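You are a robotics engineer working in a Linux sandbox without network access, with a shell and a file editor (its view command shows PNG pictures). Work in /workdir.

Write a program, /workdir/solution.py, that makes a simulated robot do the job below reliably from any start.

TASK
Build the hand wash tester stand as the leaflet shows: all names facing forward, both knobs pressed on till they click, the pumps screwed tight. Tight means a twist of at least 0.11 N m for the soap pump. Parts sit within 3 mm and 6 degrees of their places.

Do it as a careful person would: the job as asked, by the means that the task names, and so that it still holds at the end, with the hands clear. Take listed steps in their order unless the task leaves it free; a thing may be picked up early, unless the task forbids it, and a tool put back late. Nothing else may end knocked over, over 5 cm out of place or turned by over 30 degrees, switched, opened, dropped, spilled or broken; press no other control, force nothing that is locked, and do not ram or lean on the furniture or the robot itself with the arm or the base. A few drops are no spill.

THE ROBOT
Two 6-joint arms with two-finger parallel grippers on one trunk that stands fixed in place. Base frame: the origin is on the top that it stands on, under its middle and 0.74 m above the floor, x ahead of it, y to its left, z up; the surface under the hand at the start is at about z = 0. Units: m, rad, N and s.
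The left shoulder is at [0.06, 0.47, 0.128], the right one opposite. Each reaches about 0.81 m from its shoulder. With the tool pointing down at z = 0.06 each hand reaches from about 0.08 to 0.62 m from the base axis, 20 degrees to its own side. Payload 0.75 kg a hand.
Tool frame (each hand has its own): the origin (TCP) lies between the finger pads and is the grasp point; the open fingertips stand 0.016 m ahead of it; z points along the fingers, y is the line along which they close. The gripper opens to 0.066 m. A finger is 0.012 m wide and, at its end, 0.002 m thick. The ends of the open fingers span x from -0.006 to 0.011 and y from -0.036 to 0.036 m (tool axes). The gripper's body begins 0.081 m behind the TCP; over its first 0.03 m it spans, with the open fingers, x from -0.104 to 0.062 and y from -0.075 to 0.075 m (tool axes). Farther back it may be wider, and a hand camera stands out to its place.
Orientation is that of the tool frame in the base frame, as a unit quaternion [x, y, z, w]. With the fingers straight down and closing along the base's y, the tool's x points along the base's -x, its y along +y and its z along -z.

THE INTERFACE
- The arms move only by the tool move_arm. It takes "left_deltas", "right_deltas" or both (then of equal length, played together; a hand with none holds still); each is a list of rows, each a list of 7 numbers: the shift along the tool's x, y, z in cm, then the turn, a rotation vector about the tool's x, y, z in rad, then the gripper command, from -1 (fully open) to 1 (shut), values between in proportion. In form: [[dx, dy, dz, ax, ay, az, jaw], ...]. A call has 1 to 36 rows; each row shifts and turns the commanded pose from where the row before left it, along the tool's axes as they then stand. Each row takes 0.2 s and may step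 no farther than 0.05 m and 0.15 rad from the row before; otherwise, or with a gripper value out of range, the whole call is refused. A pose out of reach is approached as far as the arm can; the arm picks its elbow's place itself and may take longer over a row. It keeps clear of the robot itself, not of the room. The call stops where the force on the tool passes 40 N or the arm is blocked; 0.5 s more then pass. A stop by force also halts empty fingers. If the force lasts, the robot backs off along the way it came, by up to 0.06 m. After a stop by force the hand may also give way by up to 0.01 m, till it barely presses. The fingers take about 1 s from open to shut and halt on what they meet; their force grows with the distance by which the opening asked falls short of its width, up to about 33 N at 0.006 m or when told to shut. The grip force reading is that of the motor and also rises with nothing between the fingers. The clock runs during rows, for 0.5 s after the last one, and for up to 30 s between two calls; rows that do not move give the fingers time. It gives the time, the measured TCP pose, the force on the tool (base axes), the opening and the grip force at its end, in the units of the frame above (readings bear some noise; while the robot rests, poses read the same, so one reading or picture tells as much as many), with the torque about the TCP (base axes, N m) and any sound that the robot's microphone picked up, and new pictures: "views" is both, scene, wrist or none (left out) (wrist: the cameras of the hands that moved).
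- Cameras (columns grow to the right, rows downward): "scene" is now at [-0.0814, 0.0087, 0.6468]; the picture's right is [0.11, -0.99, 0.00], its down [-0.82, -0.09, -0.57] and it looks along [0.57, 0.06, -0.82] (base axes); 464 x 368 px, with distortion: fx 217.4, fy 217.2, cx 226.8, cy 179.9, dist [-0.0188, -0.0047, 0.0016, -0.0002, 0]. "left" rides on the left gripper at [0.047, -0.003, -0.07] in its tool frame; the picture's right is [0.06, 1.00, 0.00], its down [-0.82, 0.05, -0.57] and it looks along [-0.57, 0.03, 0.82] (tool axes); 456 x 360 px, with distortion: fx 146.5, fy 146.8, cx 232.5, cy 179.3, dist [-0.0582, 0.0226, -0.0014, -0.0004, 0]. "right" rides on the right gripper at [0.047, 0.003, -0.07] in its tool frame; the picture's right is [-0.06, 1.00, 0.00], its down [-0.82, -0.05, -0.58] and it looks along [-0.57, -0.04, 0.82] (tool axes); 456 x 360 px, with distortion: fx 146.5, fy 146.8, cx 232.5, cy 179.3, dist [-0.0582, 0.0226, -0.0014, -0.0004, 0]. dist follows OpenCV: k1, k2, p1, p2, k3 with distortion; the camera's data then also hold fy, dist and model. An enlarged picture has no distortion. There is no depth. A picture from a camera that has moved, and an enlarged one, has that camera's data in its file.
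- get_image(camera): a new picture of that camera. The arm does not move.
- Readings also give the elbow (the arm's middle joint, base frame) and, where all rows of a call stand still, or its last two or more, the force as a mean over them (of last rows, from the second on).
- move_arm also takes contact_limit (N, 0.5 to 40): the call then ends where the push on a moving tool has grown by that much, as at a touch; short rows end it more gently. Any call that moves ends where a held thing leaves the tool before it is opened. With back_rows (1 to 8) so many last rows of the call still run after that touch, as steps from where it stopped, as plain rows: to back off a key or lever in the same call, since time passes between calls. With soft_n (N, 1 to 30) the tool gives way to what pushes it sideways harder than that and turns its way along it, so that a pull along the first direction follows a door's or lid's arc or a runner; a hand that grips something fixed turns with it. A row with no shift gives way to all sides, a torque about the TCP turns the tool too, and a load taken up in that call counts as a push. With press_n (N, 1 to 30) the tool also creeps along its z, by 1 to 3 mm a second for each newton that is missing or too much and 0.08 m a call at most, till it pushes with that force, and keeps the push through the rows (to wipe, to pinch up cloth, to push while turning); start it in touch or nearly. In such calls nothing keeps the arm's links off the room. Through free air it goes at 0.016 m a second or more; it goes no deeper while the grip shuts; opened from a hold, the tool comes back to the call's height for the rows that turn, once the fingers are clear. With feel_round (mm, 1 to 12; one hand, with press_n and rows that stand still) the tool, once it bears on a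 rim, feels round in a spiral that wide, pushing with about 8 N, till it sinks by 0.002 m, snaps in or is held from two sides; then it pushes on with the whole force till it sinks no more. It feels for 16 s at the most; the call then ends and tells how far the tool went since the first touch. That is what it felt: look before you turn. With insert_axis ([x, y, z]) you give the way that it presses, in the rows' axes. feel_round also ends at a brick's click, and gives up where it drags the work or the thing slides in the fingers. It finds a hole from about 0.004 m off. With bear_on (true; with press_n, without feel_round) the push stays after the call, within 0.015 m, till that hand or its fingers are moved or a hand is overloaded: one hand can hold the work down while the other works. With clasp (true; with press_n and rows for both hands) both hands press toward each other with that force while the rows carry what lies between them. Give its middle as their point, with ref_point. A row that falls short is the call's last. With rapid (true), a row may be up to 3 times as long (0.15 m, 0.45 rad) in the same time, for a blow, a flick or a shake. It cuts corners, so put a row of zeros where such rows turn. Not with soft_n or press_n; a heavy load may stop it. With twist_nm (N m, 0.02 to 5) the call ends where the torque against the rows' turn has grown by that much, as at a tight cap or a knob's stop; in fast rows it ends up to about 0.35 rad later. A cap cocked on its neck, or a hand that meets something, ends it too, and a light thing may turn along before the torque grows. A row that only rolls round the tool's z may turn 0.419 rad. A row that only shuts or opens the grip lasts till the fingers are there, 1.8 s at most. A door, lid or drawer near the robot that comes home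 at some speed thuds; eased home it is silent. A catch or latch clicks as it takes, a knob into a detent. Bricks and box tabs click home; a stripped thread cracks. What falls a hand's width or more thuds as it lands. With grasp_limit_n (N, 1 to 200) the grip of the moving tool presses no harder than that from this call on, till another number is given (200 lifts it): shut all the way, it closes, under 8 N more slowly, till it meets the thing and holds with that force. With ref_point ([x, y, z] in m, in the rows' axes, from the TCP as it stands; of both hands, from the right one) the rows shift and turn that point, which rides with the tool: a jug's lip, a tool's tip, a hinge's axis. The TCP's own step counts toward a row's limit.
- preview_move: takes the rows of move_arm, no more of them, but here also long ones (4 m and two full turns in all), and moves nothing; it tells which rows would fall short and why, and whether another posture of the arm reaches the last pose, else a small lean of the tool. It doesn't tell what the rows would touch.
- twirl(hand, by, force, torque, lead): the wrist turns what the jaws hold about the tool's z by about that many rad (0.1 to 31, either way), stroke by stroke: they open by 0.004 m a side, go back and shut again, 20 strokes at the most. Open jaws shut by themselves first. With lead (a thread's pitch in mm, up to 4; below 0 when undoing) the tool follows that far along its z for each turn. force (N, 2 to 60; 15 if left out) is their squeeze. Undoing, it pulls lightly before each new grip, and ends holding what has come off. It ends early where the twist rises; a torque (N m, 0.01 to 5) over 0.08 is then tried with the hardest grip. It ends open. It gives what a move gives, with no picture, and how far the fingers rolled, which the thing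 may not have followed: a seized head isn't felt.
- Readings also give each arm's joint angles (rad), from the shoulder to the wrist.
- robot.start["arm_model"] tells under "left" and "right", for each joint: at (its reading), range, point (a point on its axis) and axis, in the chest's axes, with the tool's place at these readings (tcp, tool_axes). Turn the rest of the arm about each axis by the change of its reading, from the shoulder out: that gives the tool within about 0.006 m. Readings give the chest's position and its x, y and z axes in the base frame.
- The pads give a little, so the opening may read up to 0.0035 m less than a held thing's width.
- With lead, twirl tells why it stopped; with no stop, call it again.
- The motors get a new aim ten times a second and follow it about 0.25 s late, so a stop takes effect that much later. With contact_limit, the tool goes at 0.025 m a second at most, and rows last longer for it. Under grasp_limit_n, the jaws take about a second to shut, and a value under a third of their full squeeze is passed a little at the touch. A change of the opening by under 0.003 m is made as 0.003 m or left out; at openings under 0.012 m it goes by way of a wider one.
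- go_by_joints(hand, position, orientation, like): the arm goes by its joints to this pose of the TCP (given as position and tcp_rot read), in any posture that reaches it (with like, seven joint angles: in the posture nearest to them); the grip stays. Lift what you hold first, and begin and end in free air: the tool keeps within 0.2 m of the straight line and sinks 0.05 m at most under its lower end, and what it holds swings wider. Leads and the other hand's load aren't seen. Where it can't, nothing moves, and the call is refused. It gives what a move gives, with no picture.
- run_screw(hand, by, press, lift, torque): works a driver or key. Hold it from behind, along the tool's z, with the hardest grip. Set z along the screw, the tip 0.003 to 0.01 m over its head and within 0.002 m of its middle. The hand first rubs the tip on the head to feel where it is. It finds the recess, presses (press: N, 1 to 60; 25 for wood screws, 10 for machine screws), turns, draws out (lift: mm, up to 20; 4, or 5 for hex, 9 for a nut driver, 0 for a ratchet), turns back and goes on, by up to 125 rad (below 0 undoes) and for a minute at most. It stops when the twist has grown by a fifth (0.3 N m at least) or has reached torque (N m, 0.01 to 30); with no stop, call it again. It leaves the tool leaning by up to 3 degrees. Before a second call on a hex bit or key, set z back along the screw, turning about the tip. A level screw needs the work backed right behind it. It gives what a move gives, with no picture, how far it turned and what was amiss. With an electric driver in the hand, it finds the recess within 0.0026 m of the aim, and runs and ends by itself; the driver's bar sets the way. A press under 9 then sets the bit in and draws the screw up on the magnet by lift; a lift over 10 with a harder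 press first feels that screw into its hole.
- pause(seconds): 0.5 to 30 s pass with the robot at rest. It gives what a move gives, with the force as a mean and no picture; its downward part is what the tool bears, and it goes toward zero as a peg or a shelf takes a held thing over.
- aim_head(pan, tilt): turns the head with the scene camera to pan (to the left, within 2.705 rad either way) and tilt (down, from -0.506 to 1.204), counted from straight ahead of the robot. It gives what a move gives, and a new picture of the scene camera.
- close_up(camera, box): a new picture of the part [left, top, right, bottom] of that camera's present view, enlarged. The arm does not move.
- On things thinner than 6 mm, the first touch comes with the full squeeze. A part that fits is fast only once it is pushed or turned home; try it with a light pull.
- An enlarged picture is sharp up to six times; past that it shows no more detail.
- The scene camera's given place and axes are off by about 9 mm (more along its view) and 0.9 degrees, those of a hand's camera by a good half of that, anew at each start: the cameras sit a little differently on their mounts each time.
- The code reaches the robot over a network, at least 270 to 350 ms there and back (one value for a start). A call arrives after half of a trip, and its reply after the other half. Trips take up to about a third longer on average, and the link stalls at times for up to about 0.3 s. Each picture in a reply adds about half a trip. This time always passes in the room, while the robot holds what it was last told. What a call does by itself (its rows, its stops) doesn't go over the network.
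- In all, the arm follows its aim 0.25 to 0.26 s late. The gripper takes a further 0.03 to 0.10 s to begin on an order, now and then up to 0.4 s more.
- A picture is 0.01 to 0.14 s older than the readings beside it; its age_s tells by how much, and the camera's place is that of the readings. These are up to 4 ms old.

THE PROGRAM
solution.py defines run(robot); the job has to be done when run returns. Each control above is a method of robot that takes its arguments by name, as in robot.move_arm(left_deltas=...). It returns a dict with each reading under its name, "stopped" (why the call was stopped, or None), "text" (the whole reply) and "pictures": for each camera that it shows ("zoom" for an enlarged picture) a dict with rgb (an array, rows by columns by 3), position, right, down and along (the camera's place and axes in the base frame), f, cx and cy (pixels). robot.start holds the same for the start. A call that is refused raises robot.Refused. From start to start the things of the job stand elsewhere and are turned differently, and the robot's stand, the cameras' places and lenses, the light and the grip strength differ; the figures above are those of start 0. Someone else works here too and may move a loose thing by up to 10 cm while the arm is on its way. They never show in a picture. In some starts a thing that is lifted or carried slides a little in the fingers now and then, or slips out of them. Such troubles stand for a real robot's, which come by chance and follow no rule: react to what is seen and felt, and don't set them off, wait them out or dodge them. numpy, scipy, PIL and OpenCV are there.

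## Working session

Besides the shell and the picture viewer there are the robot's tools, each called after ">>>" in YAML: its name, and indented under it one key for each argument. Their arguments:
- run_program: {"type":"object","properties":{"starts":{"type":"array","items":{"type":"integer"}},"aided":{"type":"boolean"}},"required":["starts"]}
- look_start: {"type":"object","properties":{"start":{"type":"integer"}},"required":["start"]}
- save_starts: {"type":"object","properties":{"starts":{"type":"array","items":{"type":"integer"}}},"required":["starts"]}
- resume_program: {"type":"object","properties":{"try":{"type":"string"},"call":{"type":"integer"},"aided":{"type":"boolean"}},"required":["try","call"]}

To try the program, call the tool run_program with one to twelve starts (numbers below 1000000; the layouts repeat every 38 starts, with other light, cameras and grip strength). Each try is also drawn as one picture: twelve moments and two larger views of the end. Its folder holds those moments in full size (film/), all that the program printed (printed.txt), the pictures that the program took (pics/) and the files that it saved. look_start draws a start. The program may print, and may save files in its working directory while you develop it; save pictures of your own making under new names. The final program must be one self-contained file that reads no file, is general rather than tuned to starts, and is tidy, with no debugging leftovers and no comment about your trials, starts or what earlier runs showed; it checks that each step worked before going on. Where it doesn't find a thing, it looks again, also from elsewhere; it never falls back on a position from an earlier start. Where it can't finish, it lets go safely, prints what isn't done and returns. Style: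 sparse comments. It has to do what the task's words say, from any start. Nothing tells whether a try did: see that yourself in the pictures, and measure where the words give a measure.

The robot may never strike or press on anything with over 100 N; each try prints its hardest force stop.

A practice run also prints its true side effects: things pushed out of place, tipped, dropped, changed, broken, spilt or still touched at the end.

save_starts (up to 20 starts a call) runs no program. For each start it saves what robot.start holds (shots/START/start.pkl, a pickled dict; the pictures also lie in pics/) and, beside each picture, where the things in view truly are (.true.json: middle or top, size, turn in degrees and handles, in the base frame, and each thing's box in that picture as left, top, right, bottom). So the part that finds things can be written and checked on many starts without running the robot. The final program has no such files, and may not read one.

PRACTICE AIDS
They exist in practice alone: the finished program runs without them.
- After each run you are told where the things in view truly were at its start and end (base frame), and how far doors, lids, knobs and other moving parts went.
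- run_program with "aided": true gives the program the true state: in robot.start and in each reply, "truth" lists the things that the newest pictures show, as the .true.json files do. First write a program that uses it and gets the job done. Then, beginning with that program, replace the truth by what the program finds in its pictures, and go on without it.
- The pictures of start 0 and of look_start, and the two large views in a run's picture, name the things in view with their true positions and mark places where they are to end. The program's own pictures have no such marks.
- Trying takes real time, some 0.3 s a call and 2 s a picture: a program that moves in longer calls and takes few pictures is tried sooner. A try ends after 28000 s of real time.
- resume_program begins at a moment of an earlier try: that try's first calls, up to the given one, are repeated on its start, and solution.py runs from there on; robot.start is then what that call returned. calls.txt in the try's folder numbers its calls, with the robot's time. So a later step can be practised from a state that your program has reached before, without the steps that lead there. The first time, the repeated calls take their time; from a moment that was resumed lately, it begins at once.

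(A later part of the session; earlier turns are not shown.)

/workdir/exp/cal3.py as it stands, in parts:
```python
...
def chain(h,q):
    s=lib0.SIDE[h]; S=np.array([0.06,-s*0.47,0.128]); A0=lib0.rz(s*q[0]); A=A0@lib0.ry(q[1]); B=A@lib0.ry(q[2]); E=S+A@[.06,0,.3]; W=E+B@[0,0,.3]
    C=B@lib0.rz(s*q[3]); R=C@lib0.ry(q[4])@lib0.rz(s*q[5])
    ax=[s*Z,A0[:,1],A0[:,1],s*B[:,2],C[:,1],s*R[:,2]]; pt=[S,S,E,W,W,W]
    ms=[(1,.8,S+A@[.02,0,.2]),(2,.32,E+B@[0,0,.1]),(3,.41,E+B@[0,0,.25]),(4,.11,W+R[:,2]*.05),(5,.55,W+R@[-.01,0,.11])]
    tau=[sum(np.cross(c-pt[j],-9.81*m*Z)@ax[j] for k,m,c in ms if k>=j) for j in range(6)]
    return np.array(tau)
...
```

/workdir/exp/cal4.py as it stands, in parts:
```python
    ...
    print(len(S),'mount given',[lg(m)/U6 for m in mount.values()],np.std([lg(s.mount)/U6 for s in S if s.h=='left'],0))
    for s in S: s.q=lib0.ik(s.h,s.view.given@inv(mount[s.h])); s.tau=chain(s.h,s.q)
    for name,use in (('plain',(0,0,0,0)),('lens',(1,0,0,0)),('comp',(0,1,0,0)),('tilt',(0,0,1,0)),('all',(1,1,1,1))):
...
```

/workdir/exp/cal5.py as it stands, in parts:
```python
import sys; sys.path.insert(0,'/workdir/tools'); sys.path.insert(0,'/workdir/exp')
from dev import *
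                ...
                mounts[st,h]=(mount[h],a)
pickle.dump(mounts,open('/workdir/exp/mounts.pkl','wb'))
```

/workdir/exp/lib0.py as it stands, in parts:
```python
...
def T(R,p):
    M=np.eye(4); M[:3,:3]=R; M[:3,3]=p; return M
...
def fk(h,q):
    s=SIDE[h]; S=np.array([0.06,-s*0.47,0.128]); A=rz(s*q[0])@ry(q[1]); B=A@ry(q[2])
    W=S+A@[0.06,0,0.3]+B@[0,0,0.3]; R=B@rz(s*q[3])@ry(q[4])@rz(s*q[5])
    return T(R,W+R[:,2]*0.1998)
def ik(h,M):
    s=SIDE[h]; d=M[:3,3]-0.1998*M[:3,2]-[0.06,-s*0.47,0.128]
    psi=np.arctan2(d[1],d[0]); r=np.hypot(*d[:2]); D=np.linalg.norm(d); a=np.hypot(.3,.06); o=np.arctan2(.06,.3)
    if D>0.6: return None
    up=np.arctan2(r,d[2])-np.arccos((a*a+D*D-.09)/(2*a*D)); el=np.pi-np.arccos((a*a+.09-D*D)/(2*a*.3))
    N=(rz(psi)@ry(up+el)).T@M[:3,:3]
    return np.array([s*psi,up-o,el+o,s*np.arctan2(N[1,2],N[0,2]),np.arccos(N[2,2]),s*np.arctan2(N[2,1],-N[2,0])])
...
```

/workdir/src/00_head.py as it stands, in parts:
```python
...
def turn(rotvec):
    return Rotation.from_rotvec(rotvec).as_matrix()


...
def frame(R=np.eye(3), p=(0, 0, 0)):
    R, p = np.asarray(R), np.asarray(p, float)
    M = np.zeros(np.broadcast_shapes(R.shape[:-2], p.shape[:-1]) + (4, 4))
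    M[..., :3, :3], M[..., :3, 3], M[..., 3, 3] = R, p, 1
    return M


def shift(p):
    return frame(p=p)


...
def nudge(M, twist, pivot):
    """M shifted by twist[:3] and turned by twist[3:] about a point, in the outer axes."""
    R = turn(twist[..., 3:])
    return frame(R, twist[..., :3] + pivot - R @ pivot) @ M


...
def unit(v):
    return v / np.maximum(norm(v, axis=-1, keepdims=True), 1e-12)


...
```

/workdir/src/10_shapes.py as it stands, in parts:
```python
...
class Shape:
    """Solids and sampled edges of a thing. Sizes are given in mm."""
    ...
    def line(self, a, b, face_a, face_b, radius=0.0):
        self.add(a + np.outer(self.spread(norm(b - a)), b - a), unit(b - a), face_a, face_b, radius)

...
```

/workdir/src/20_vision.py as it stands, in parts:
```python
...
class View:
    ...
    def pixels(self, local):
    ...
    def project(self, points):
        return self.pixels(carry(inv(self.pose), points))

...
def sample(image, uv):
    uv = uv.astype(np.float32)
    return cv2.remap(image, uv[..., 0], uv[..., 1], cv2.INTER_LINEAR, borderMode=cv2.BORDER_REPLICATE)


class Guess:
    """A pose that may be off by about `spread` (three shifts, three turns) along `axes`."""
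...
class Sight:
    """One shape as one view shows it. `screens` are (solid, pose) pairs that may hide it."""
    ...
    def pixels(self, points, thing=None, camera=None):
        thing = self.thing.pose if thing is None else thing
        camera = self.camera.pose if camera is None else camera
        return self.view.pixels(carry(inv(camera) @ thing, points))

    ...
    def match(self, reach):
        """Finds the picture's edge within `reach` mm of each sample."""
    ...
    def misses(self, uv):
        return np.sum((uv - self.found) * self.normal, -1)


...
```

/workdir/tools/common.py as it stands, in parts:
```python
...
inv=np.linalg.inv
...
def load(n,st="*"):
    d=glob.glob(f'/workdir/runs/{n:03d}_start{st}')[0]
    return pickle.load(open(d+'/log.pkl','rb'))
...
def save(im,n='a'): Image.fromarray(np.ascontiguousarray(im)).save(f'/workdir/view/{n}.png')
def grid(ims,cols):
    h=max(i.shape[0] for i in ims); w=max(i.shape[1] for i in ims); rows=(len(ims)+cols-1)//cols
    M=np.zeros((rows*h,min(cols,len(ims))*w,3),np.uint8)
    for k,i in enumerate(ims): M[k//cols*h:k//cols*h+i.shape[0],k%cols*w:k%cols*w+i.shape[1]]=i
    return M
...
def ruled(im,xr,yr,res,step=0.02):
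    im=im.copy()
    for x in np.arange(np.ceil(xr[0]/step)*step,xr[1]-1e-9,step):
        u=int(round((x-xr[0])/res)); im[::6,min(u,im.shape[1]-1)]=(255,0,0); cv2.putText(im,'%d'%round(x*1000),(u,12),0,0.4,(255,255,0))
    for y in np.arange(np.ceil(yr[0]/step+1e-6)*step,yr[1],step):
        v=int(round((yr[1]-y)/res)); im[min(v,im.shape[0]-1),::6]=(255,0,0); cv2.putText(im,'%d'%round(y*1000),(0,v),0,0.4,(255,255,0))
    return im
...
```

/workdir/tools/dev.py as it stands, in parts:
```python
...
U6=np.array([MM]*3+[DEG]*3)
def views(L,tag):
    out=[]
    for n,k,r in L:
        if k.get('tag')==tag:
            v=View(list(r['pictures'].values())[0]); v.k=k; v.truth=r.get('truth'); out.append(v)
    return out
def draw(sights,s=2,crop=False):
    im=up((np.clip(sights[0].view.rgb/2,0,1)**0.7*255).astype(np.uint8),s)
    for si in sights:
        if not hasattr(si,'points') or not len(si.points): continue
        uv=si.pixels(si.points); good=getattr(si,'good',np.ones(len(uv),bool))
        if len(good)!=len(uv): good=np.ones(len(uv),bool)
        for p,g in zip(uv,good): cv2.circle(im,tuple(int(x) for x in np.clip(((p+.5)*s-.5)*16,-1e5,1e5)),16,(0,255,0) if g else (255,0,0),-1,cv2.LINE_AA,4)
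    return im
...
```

```bash
cd /workdir; sed -e 's|s.q=lib0.ik(s.h,s.view.given@inv(mount\[s.h\]))|s.q=lib0.ik(s.h,s.M)|' -e "s|for name,use in .*|for name,use in (('plain',(0,0,0,0)),('all',(0,0,1,0))):|" exp/cal4.py > exp/cal5.py; python3 exp/cal5.py | grep cost
cat > exp/fing.py <<'EOF'
import sys; sys.path.insert(0,'/workdir/tools'); sys.path.insert(0,'/workdir/exp')
from dev import *
mounts=pickle.load(open('/workdir/exp/mounts.pkl','rb'))
def make(p,s):
    sh=Shape(1.5); sh.spread=lambda L:(np.arange(16 if L>18 else 5)+.75)/(16.5 if L>18 else 5.5)
    f=np.array([1,s,1])
    a=np.array([p['xa'],p['ya'],p['zt']])*f; b=np.array([p['xb'],p['yb'],-20])*f
    c=np.array([p['xc'],p['yc'],p['zt']])*f; d=np.array([p['xd'],p['yd'],-30])*f
    e=np.array([p['xa'],p['ye'],p['zt']])*f
    n=unit(np.array([47,0,-80.]))
    sh.line(a,b,n,-n+.01*(X+s*Y)); sh.line(c,d,n,-n-.01*s*Y); sh.line(e,c,n,-n-.01*s*Y)
    return sh
p=dict(xa=6,ya=2,zt=16,xb=13,yb=18,xc=-5,yc=0,xd=-20,yd=4,ye=0)
S=[]
for st in (1,4,7):
    for v in views(load(5,st),'fingers'):
        h=v.k['camera']; m,a=mounts[st,h]; C=nudge(m,a[:6],m[:3,3]); w=v.k['last'][h+'_grip_width']
        if st==1: print(w,end=' ')
        for s in (-1,1):
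            si=Sight(v,make(p,s),'black',Guess(shift(s*w/2*Y)),Guess(C)); si.s=s; si.key=(st,h); si.w=w; S.append(si)
keys=list(p); K=list(mounts); x=np.zeros(10+36)
sig=np.concatenate([[5,3,.2,5,5,5,1,5,5,1],np.tile(np.array([.7,.7,1.5,.1,.1,.4])*U6,6)])
def cam(si,y): return nudge(si.camera0,y[10+6*K.index(si.key):][:6],np.array([0,0,-.07]))
for si in S: si.camera0=si.camera.pose
for reach in (6,4,2,1):
    y=x*sig; q={k:p[k]+y[i] for i,k in enumerate(keys)}
    for si in S: si.shape=make(q,si.s); si.camera=Guess(cam(si,y)); si.match(reach)
    def res(x):
        y=x*sig; q={k:p[k]+y[i] for i,k in enumerate(keys)}; sh={s:make(q,s) for s in(-1,1)}
        return np.concatenate([si.misses(si.pixels(sh[si.s].points[si.index],None,cam(si,y)))*si.weight/.3 for si in S]+[x])
    r=least_squares(res,x,loss='cauchy',f_scale=reach*2,max_nfev=15); x=r.x; y=x*sig
    print(reach,np.median(abs(r.fun))*.3,{k:round(float(p[k]+y[i]),2) for i,k in enumerate(keys)})
print(y[10:].reshape(6,6)/U6)
save(grid([draw(S[i:i+2],3)[350:800,350:1050] for i in (0,2,4,6,30,34)],3))
EOF
python3 exp/fing.py
```

```text
1 plain cost 3626 rms 0.311 base [ 4.43 -0.96  0.    0.    0.    0.15] 
1 all cost 3528 rms 0.303 base [ 4.78 -1.1  -0.77 -0.02 -0.45  0.13] 
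4 plain cost 3137 rms 0.287 base [ 6.54 -0.13  0.    0.    0.   -0.32] 
4 all cost 3002 rms 0.279 base [ 6.88 -0.46  1.49 -0.14 -0.51 -0.33] 
7 plain cost 3019 rms 0.257 base [-1.83  0.38  0.    0.    0.    0.25] 
7 all cost 2943 rms 0.253 base [-1.91  0.67 -1.66  0.12  0.17  0.25] 
0.0661 0.0329 0.0 0.0661 0.0329 0.0 6 0.3055955859289211 {'xa': 9.6, 'ya': 1.37, 'zt': 15.61, 'xb': 16.79, 'yb': 17.07, 'xc': -1.1, 'yc': -0.49, 'xd': -17.12, 'yd': 3.89, 'ye': -1.58}
4 0.2704155903247117 {'xa': 9.49, 'ya': 0.39, 'zt': 15.74, 'xb': 16.64, 'yb': 16.29, 'xc': -0.57, 'yc': -0.6, 'xd': -16.65, 'yd': 3.79, 'ye': -1.05}
2 0.22761191607434575 {'xa': 9.19, 'ya': -0.11, 'zt': 15.85, 'xb': 16.41, 'yb': 15.72, 'xc': -0.91, 'yc': -0.34, 'xd': -15.95, 'yd': 3.52, 'ye': -0.37}
1 0.18818738048218406 {'xa': 9.05, 'ya': -0.4, 'zt': 15.91, 'xb': 16.25, 'yb': 15.5, 'xc': -1.18, 'yc': -0.18, 'xd': -15.74, 'yd': 3.37, 'ye': -0.11}
[[ 0.59 -0.52  0.68 -0.07 -0.05  0.05]
 [ 0.3   0.32  0.43 -0.02 -0.04  0.4 ]
 [-0.02  0.06  1.13  0.01 -0.02  0.3 ]
 [-0.15 -0.43  0.87 -0.12 -0.    0.16]
 [-0.22  0.57  1.18  0.13  0.03 -0.15]
 [-1.    0.1   1.45  0.02  0.1  -0.42]]
```

View /workdir/view/a.png

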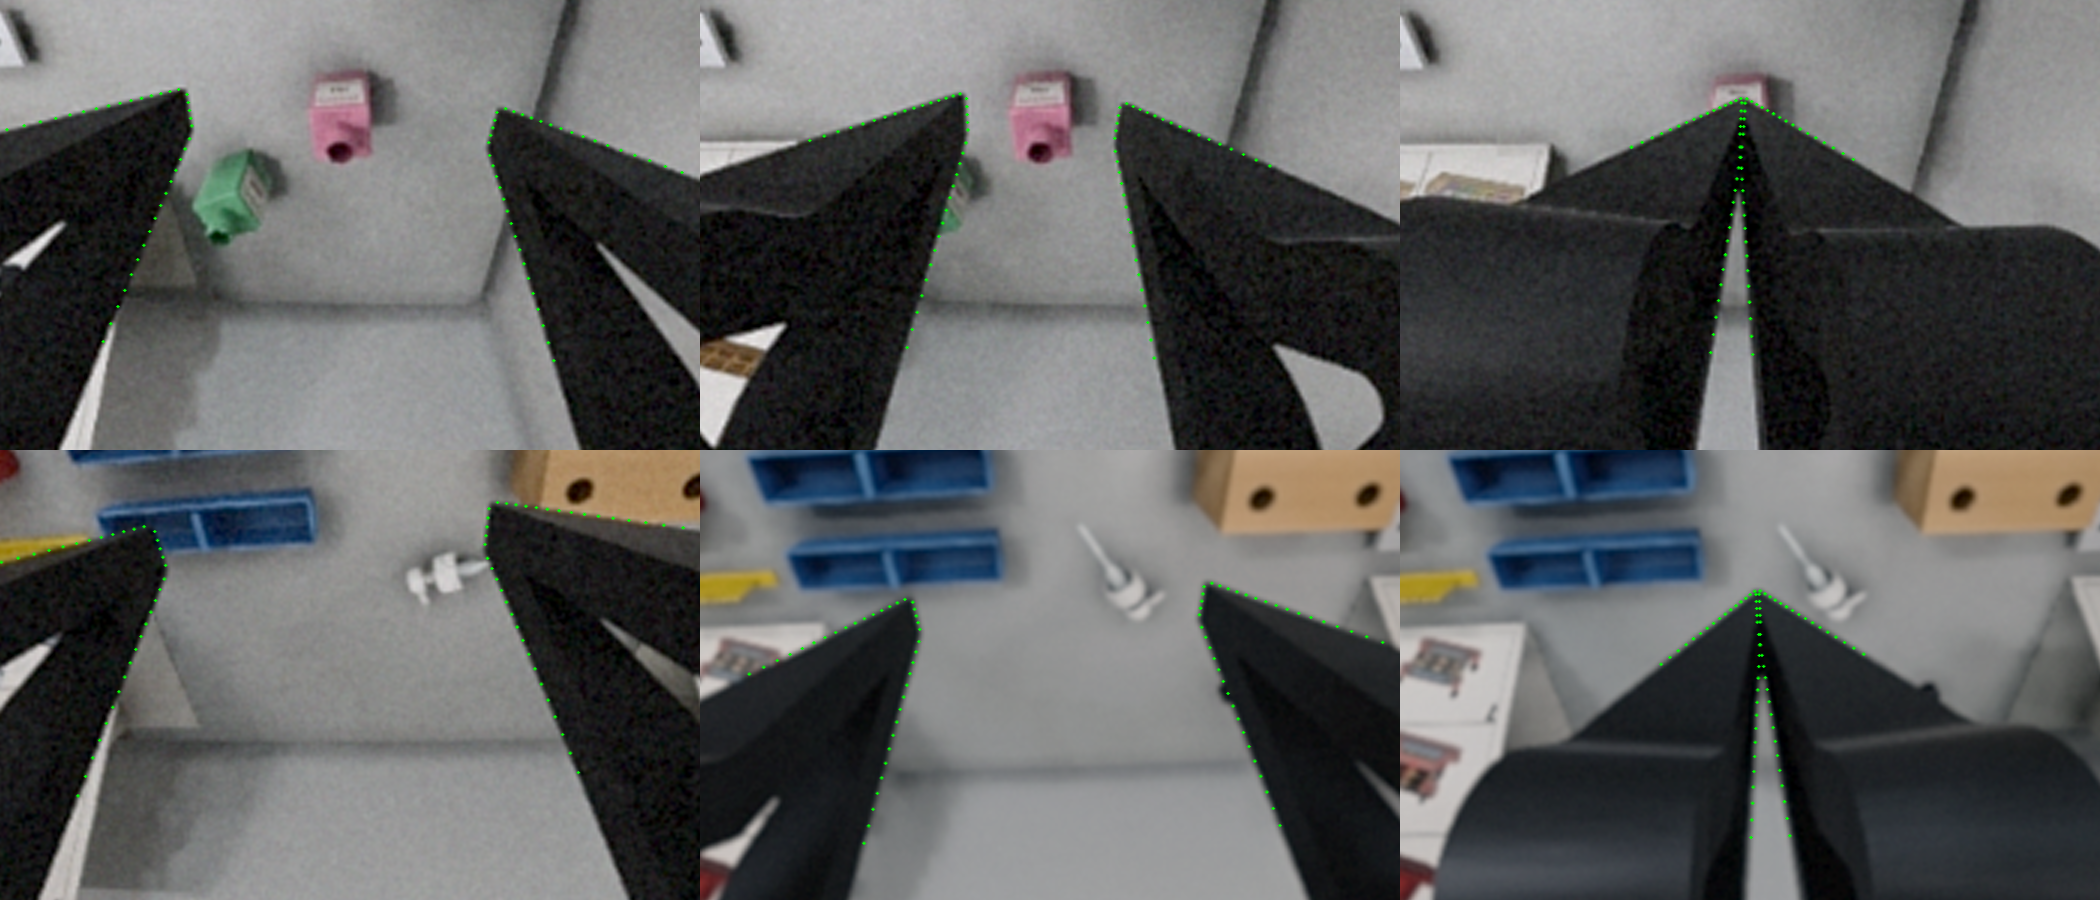

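```bash
cd /workdir
cat > exp/lag.py <<'EOF'
import sys; sys.path.insert(0,'/workdir/tools'); sys.path.insert(0,'/workdir/exp')
from dev import *
import lib0
exec(open('/workdir/exp/cal3.py').read().split('def run')[0].split("'rb'))\n")[1])
def M(r,h): return frame(Rotation.from_quat(r[h+'_tcp_rot']).as_matrix(),r[h+'_position'])
L=load(4); h='left'; q0=None
for i,(n,k,r) in enumerate(L[2:56]):
    q=lib0.ik(h,M(r,h)); c=lib0.ik(h,k['cmd'][h])
    if q0 is None: q0=q; print(chain(h,q))
    if i%2==0 or i>40: print(n[:4],'cmd',((c-q0)*1000).round(0),'q',((q-q0)*1000).round(0),'lag',((c-q)*1000).round(1))
for st in (1,4,7):
  L=load(5,st)
  for h in lib0.SIDE:
    rows=[]; prev=None
    for n,k,r in L:
        if n=='go_by_joints' and k['hand']==h:
            q=lib0.ik(h,M(r,h)); c=lib0.ik(h,k['cmd'][h])
            if prev is not None: rows.append((c-q,chain(h,q),np.tanh((q-prev)/.01)))
            prev=q
    R=np.array(rows); o=[]
    for j in range(6):
        A=np.c_[R[:,1,j],R[:,2,j]]; x=np.linalg.solve(A.T@A+1e-3*np.eye(2),A.T@R[:,0,j]); o.append('j%d %.1f %.1f (%.1f)'%(j,*x*1000,np.std(A@x-R[:,0,j])*1000))
    print(st,h,' | '.join(o))
EOF
python3 exp/lag.py
```

```text
[ 0.    5.67  3.27  0.    0.05 -0.  ]
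go_b cmd [  1.  -6.  -1.   3.  -4. -13.] q [0. 0. 0. 0. 0. 0.] lag [  1.5  -6.2  -1.1   2.8  -3.6 -13.5]
paus cmd [  1.  -6.  -1.   3.  -4. -13.] q [ 0.  1.  1. -1.  1.  0.] lag [  1.3  -7.5  -2.    3.5  -4.2 -13.8]
paus cmd [  1.  -6.  -1.   3.  -4. -13.] q [ 0.  2.  2.  0.  0. -2.] lag [  1.2  -8.5  -3.2   2.4  -3.7 -11. ]
move cmd [ -6.   1. -11.   3.  -0. -21.] q [  0.   7.   1.  -0.  -2. -13.] lag [ -6.9  -6.6 -12.7   3.2   1.2  -8.6]
move cmd [-14.   8. -22.   3.   3. -29.] q [ -7.  13.  -2.  -0.   0. -20.] lag [ -7.3  -5.1 -20.    3.1   2.5  -8.9]
move cmd [-22.  15. -32.   3.   6. -37.] q [-15.  21. -14.  -1.   3. -28.] lag [ -7.6  -5.8 -18.2   4.3   3.2  -9.3]
move cmd [-14.   8. -22.   3.   3. -29.] q [-15.  22. -15.  -1.   3. -28.] lag [  0.4 -14.   -6.2   4.3  -0.6  -1.4]
move cmd [ -6.   1. -11.   3.  -0. -21.] q [-12.  21.  -7.   1.  -0. -26.] lag [  5.7 -19.8  -4.2   2.2  -0.3   4.3]
move cmd [  1.  -6.  -1.   3.  -4. -13.] q [ -4.  21.   2.  -1.  -4. -17.] lag [  5.2 -27.1  -3.2   3.4   0.5   3.5]
move cmd [ -3. -18.  16.   3.  -9. -18.] q [ -5.  10.  20.   0.  -9. -18.] lag [  1.2 -27.5  -4.6   2.4   0.6  -0.3]
move cmd [ -8. -29.  32.   3. -14. -23.] q [ -4.  -2.  38.  -1. -17. -17.] lag [ -4.6 -27.4  -5.4   3.4   3.   -6.3]
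move cmd [-13. -41.  48.   3. -19. -28.] q [ -6. -16.  58.  -1. -23. -19.] lag [ -7.2 -25.   -9.5   3.5   4.8  -8.9]
move cmd [ -8. -29.  32.   3. -14. -23.] q [ -6. -17.  56.  -1. -21. -19.] lag [ -2.1 -12.8 -24.2   3.5   7.2  -3.9]
move cmd [ -3. -18.  16.   3.  -9. -18.] q [ -7. -14.  37.   0. -14. -21.] lag [  4.   -3.7 -21.8   2.4   5.6   2.5]
move cmd [  1.  -6.  -1.   3.  -4. -13.] q [ -4.  -1.  20.   0. -10. -17.] lag [  5.4  -5.  -21.2   2.3   6.3   3.9]
move cmd [  1.  -8. -12.   3.   9. -13.] q [ -2.  -0.   7.   1.   7. -16.] lag [  3.8  -7.6 -19.1   2.    2.4   2.3]
move cmd [  1. -10. -23.   3.  22. -13.] q [ -2.   0.  -4.   0.  20. -15.] lag [  3.3  -9.9 -19.1   2.7   2.    1.8]
move cmd [  1. -11. -34.   3.  34. -13.] q [ -2.  -0. -14.   0.  31. -15.] lag [  3.  -11.2 -19.6   2.6   3.7   1.6]
move cmd [  1. -10. -23.   3.  22. -13.] q [ -1.   1. -16.   1.  25. -15.] lag [  2.7 -10.5  -6.3   2.2  -3.    1.3]
move cmd [  1.  -8. -12.   3.   9. -13.] q [ -1.   2.  -8.   1.   8. -15.] lag [ 2.5 -9.7 -3.8  1.8  0.8  1.1]
move cmd [  1.  -6.  -1.   3.  -4. -13.] q [ -1.   0.   5.  -0.  -6. -14.] lag [ 2.2 -6.6 -6.3  2.9  2.   0.6]
move cmd [   1.  -18. -152.    3.  159.  -13.] q [  -1.   -0. -129.   -0.  152.  -14.] lag [  2.1 -17.3 -23.2   3.    6.2   0.9]
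paus cmd [   1.  -18. -152.    3.  159.  -13.] q [  -0.   -0. -131.   -0.  154.  -14.] lag [  1.6 -17.1 -21.3   3.    4.2   0.4]
paus cmd [   1.  -18. -152.    3.  159.  -13.] q [   0.   -0. -133.   -0.  157.  -13.] lag [  1.1 -17.  -19.2   3.    1.9  -0.1]
move cmd [  1.  -6.  -1.   3.  -4. -13.] q [ -0.  -1.   6.   1.  -3. -14.] lag [ 1.7 -5.2 -7.3  1.8 -0.1  0.3]
paus cmd [  1.  -6.  -1.   3.  -4. -13.] q [  0.  -0.   9.   1.  -7. -16.] lag [ 1.1 -6.  -9.8  1.8  3.2  2.4]
paus cmd [  1.  -6.  -1.   3.  -4. -13.] q [  1.  -0.  10.  -1.  -7. -15.] lag [  0.1  -6.  -11.2   3.6   3.5   1.2]
move cmd [   1.  -18. -152.    3.  159.  -13.] q [   1.   -0. -127.   -0.  151.  -13.] lag [  0.8 -17.3 -24.8   3.    7.8  -0.4]
paus cmd [   1.  -18. -152.    3.  159.  -13.] q [   0.   -1. -129.    2.  153.  -13.] lag [  1.  -16.4 -22.7   1.2   5.8  -0.1]
paus cmd [   1.  -18. -152.    3.  159.  -13.] q [   1.   -1. -132.    1.  153.  -13.] lag [  0.3 -16.6 -20.4   2.2   5.5  -0.9]
move cmd [  1.  -6.  -1.   3.  -4. -13.] q [  2.  -0.   5.  -1.  -2. -12.] lag [-0.2 -6.1 -6.3  3.5 -1.2 -1.9]
paus cmd [  1.  -6.  -1.   3.  -4. -13.] q [  2.  -1.   8.  -1.  -4. -11.] lag [-0.4 -5.4 -8.7  3.5  0.4 -2.1]
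paus cmd [  1.  -6.  -1.   3.  -4. -13.] q [  2.  -1.   9.  -1.  -6. -14.] lag [ -0.5  -5.2 -10.4   3.6   1.9   0.6]
go_b cmd [-234. -180.  102.    3.   67.  -49.] q [-230. -152.  102.   -1.   65.  -44.] lag [ -4.3 -28.1   0.4   4.3   2.   -5.4]
1 left j0 0.0 5.1 (1.7) | j1 -3.0 12.7 (3.2) | j2 -2.7 8.2 (4.7) | j3 -18.2 2.0 (1.9) | j4 -16.8 1.6 (4.0) | j5 -33.4 7.8 (2.0)
1 right j0 0.0 4.9 (2.1) | j1 -3.1 12.1 (4.1) | j2 -3.0 9.0 (5.9) | j3 -20.9 2.0 (2.7) | j4 -1.5 2.8 (4.1) | j5 72.8 6.9 (2.2)
4 left j0 0.0 3.7 (1.6) | j1 -2.9 11.7 (3.0) | j2 -3.3 9.5 (4.2) | j3 -18.2 2.3 (1.8) | j4 -14.7 3.1 (3.6) | j5 -22.9 7.7 (2.8)
4 right j0 0.0 4.4 (1.1) | j1 -2.9 11.5 (4.8) | j2 -3.0 8.4 (4.5) | j3 -9.0 1.9 (2.6) | j4 -8.1 2.3 (3.1) | j5 -76.6 8.0 (3.2)
7 left j0 0.0 5.0 (1.9) | j1 -3.4 12.2 (4.9) | j2 -3.0 8.0 (3.6) | j3 -12.8 1.2 (2.0) | j4 -4.6 0.9 (2.4) | j5 -25.8 7.1 (2.2)
7 right j0 0.0 4.7 (2.3) | j1 -3.1 12.9 (4.2) | j2 -3.1 10.4 (4.5) | j3 -13.9 2.5 (4.1) | j4 -8.8 3.9 (3.4) | j5 69.4 8.4 (4.8)
```

```bash
cd /workdir
cat > exp/geo1.py <<'EOF'
import sys; sys.path.insert(0,'/workdir/tools'); sys.path.insert(0,'/workdir/exp')
from dev import *
import lib0
from common import ruled
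mounts=pickle.load(open('/workdir/exp/mounts.pkl','rb'))
def calv(v,st):
    h=v.k['camera']; m,a=mounts[st,h]
    v.pose=lib0.fk(h,lib0.ik(h,v.given@inv(m))+a[6:12])@nudge(m,a[:6],m[:3,3]); return v
def orth(v,M,xr,yr,res):
    Xg,Yg=np.meshgrid(np.arange(xr[0],xr[1],res),np.arange(yr[1],yr[0],-res))
    P=np.stack([Xg,Yg,Xg*0],-1)@M[:3,:3].T+M[:3,3]
    return ruled((np.clip(sample(v.rgb,v.project(P.reshape(-1,3)).reshape(*Xg.shape,2))/2,0,1)**.8*255).astype(np.uint8),xr,yr,res,0.01)
if __name__=='__main__':
    L=load(4); V=[calv(v,1) for v in views(L,'pump')]
    ims=[]
    for v in (V[0],V[1],V[3]):
        ims.append(orth(v,frame(turn(Z*100*DEG)@turn(Y*10*DEG),[.219,-.311,.019]),(-.065,.065),(-.032,.032),0.00012))
    save(np.vstack(ims))
EOF
python3 exp/geo1.py
```

```text
(no output)
```

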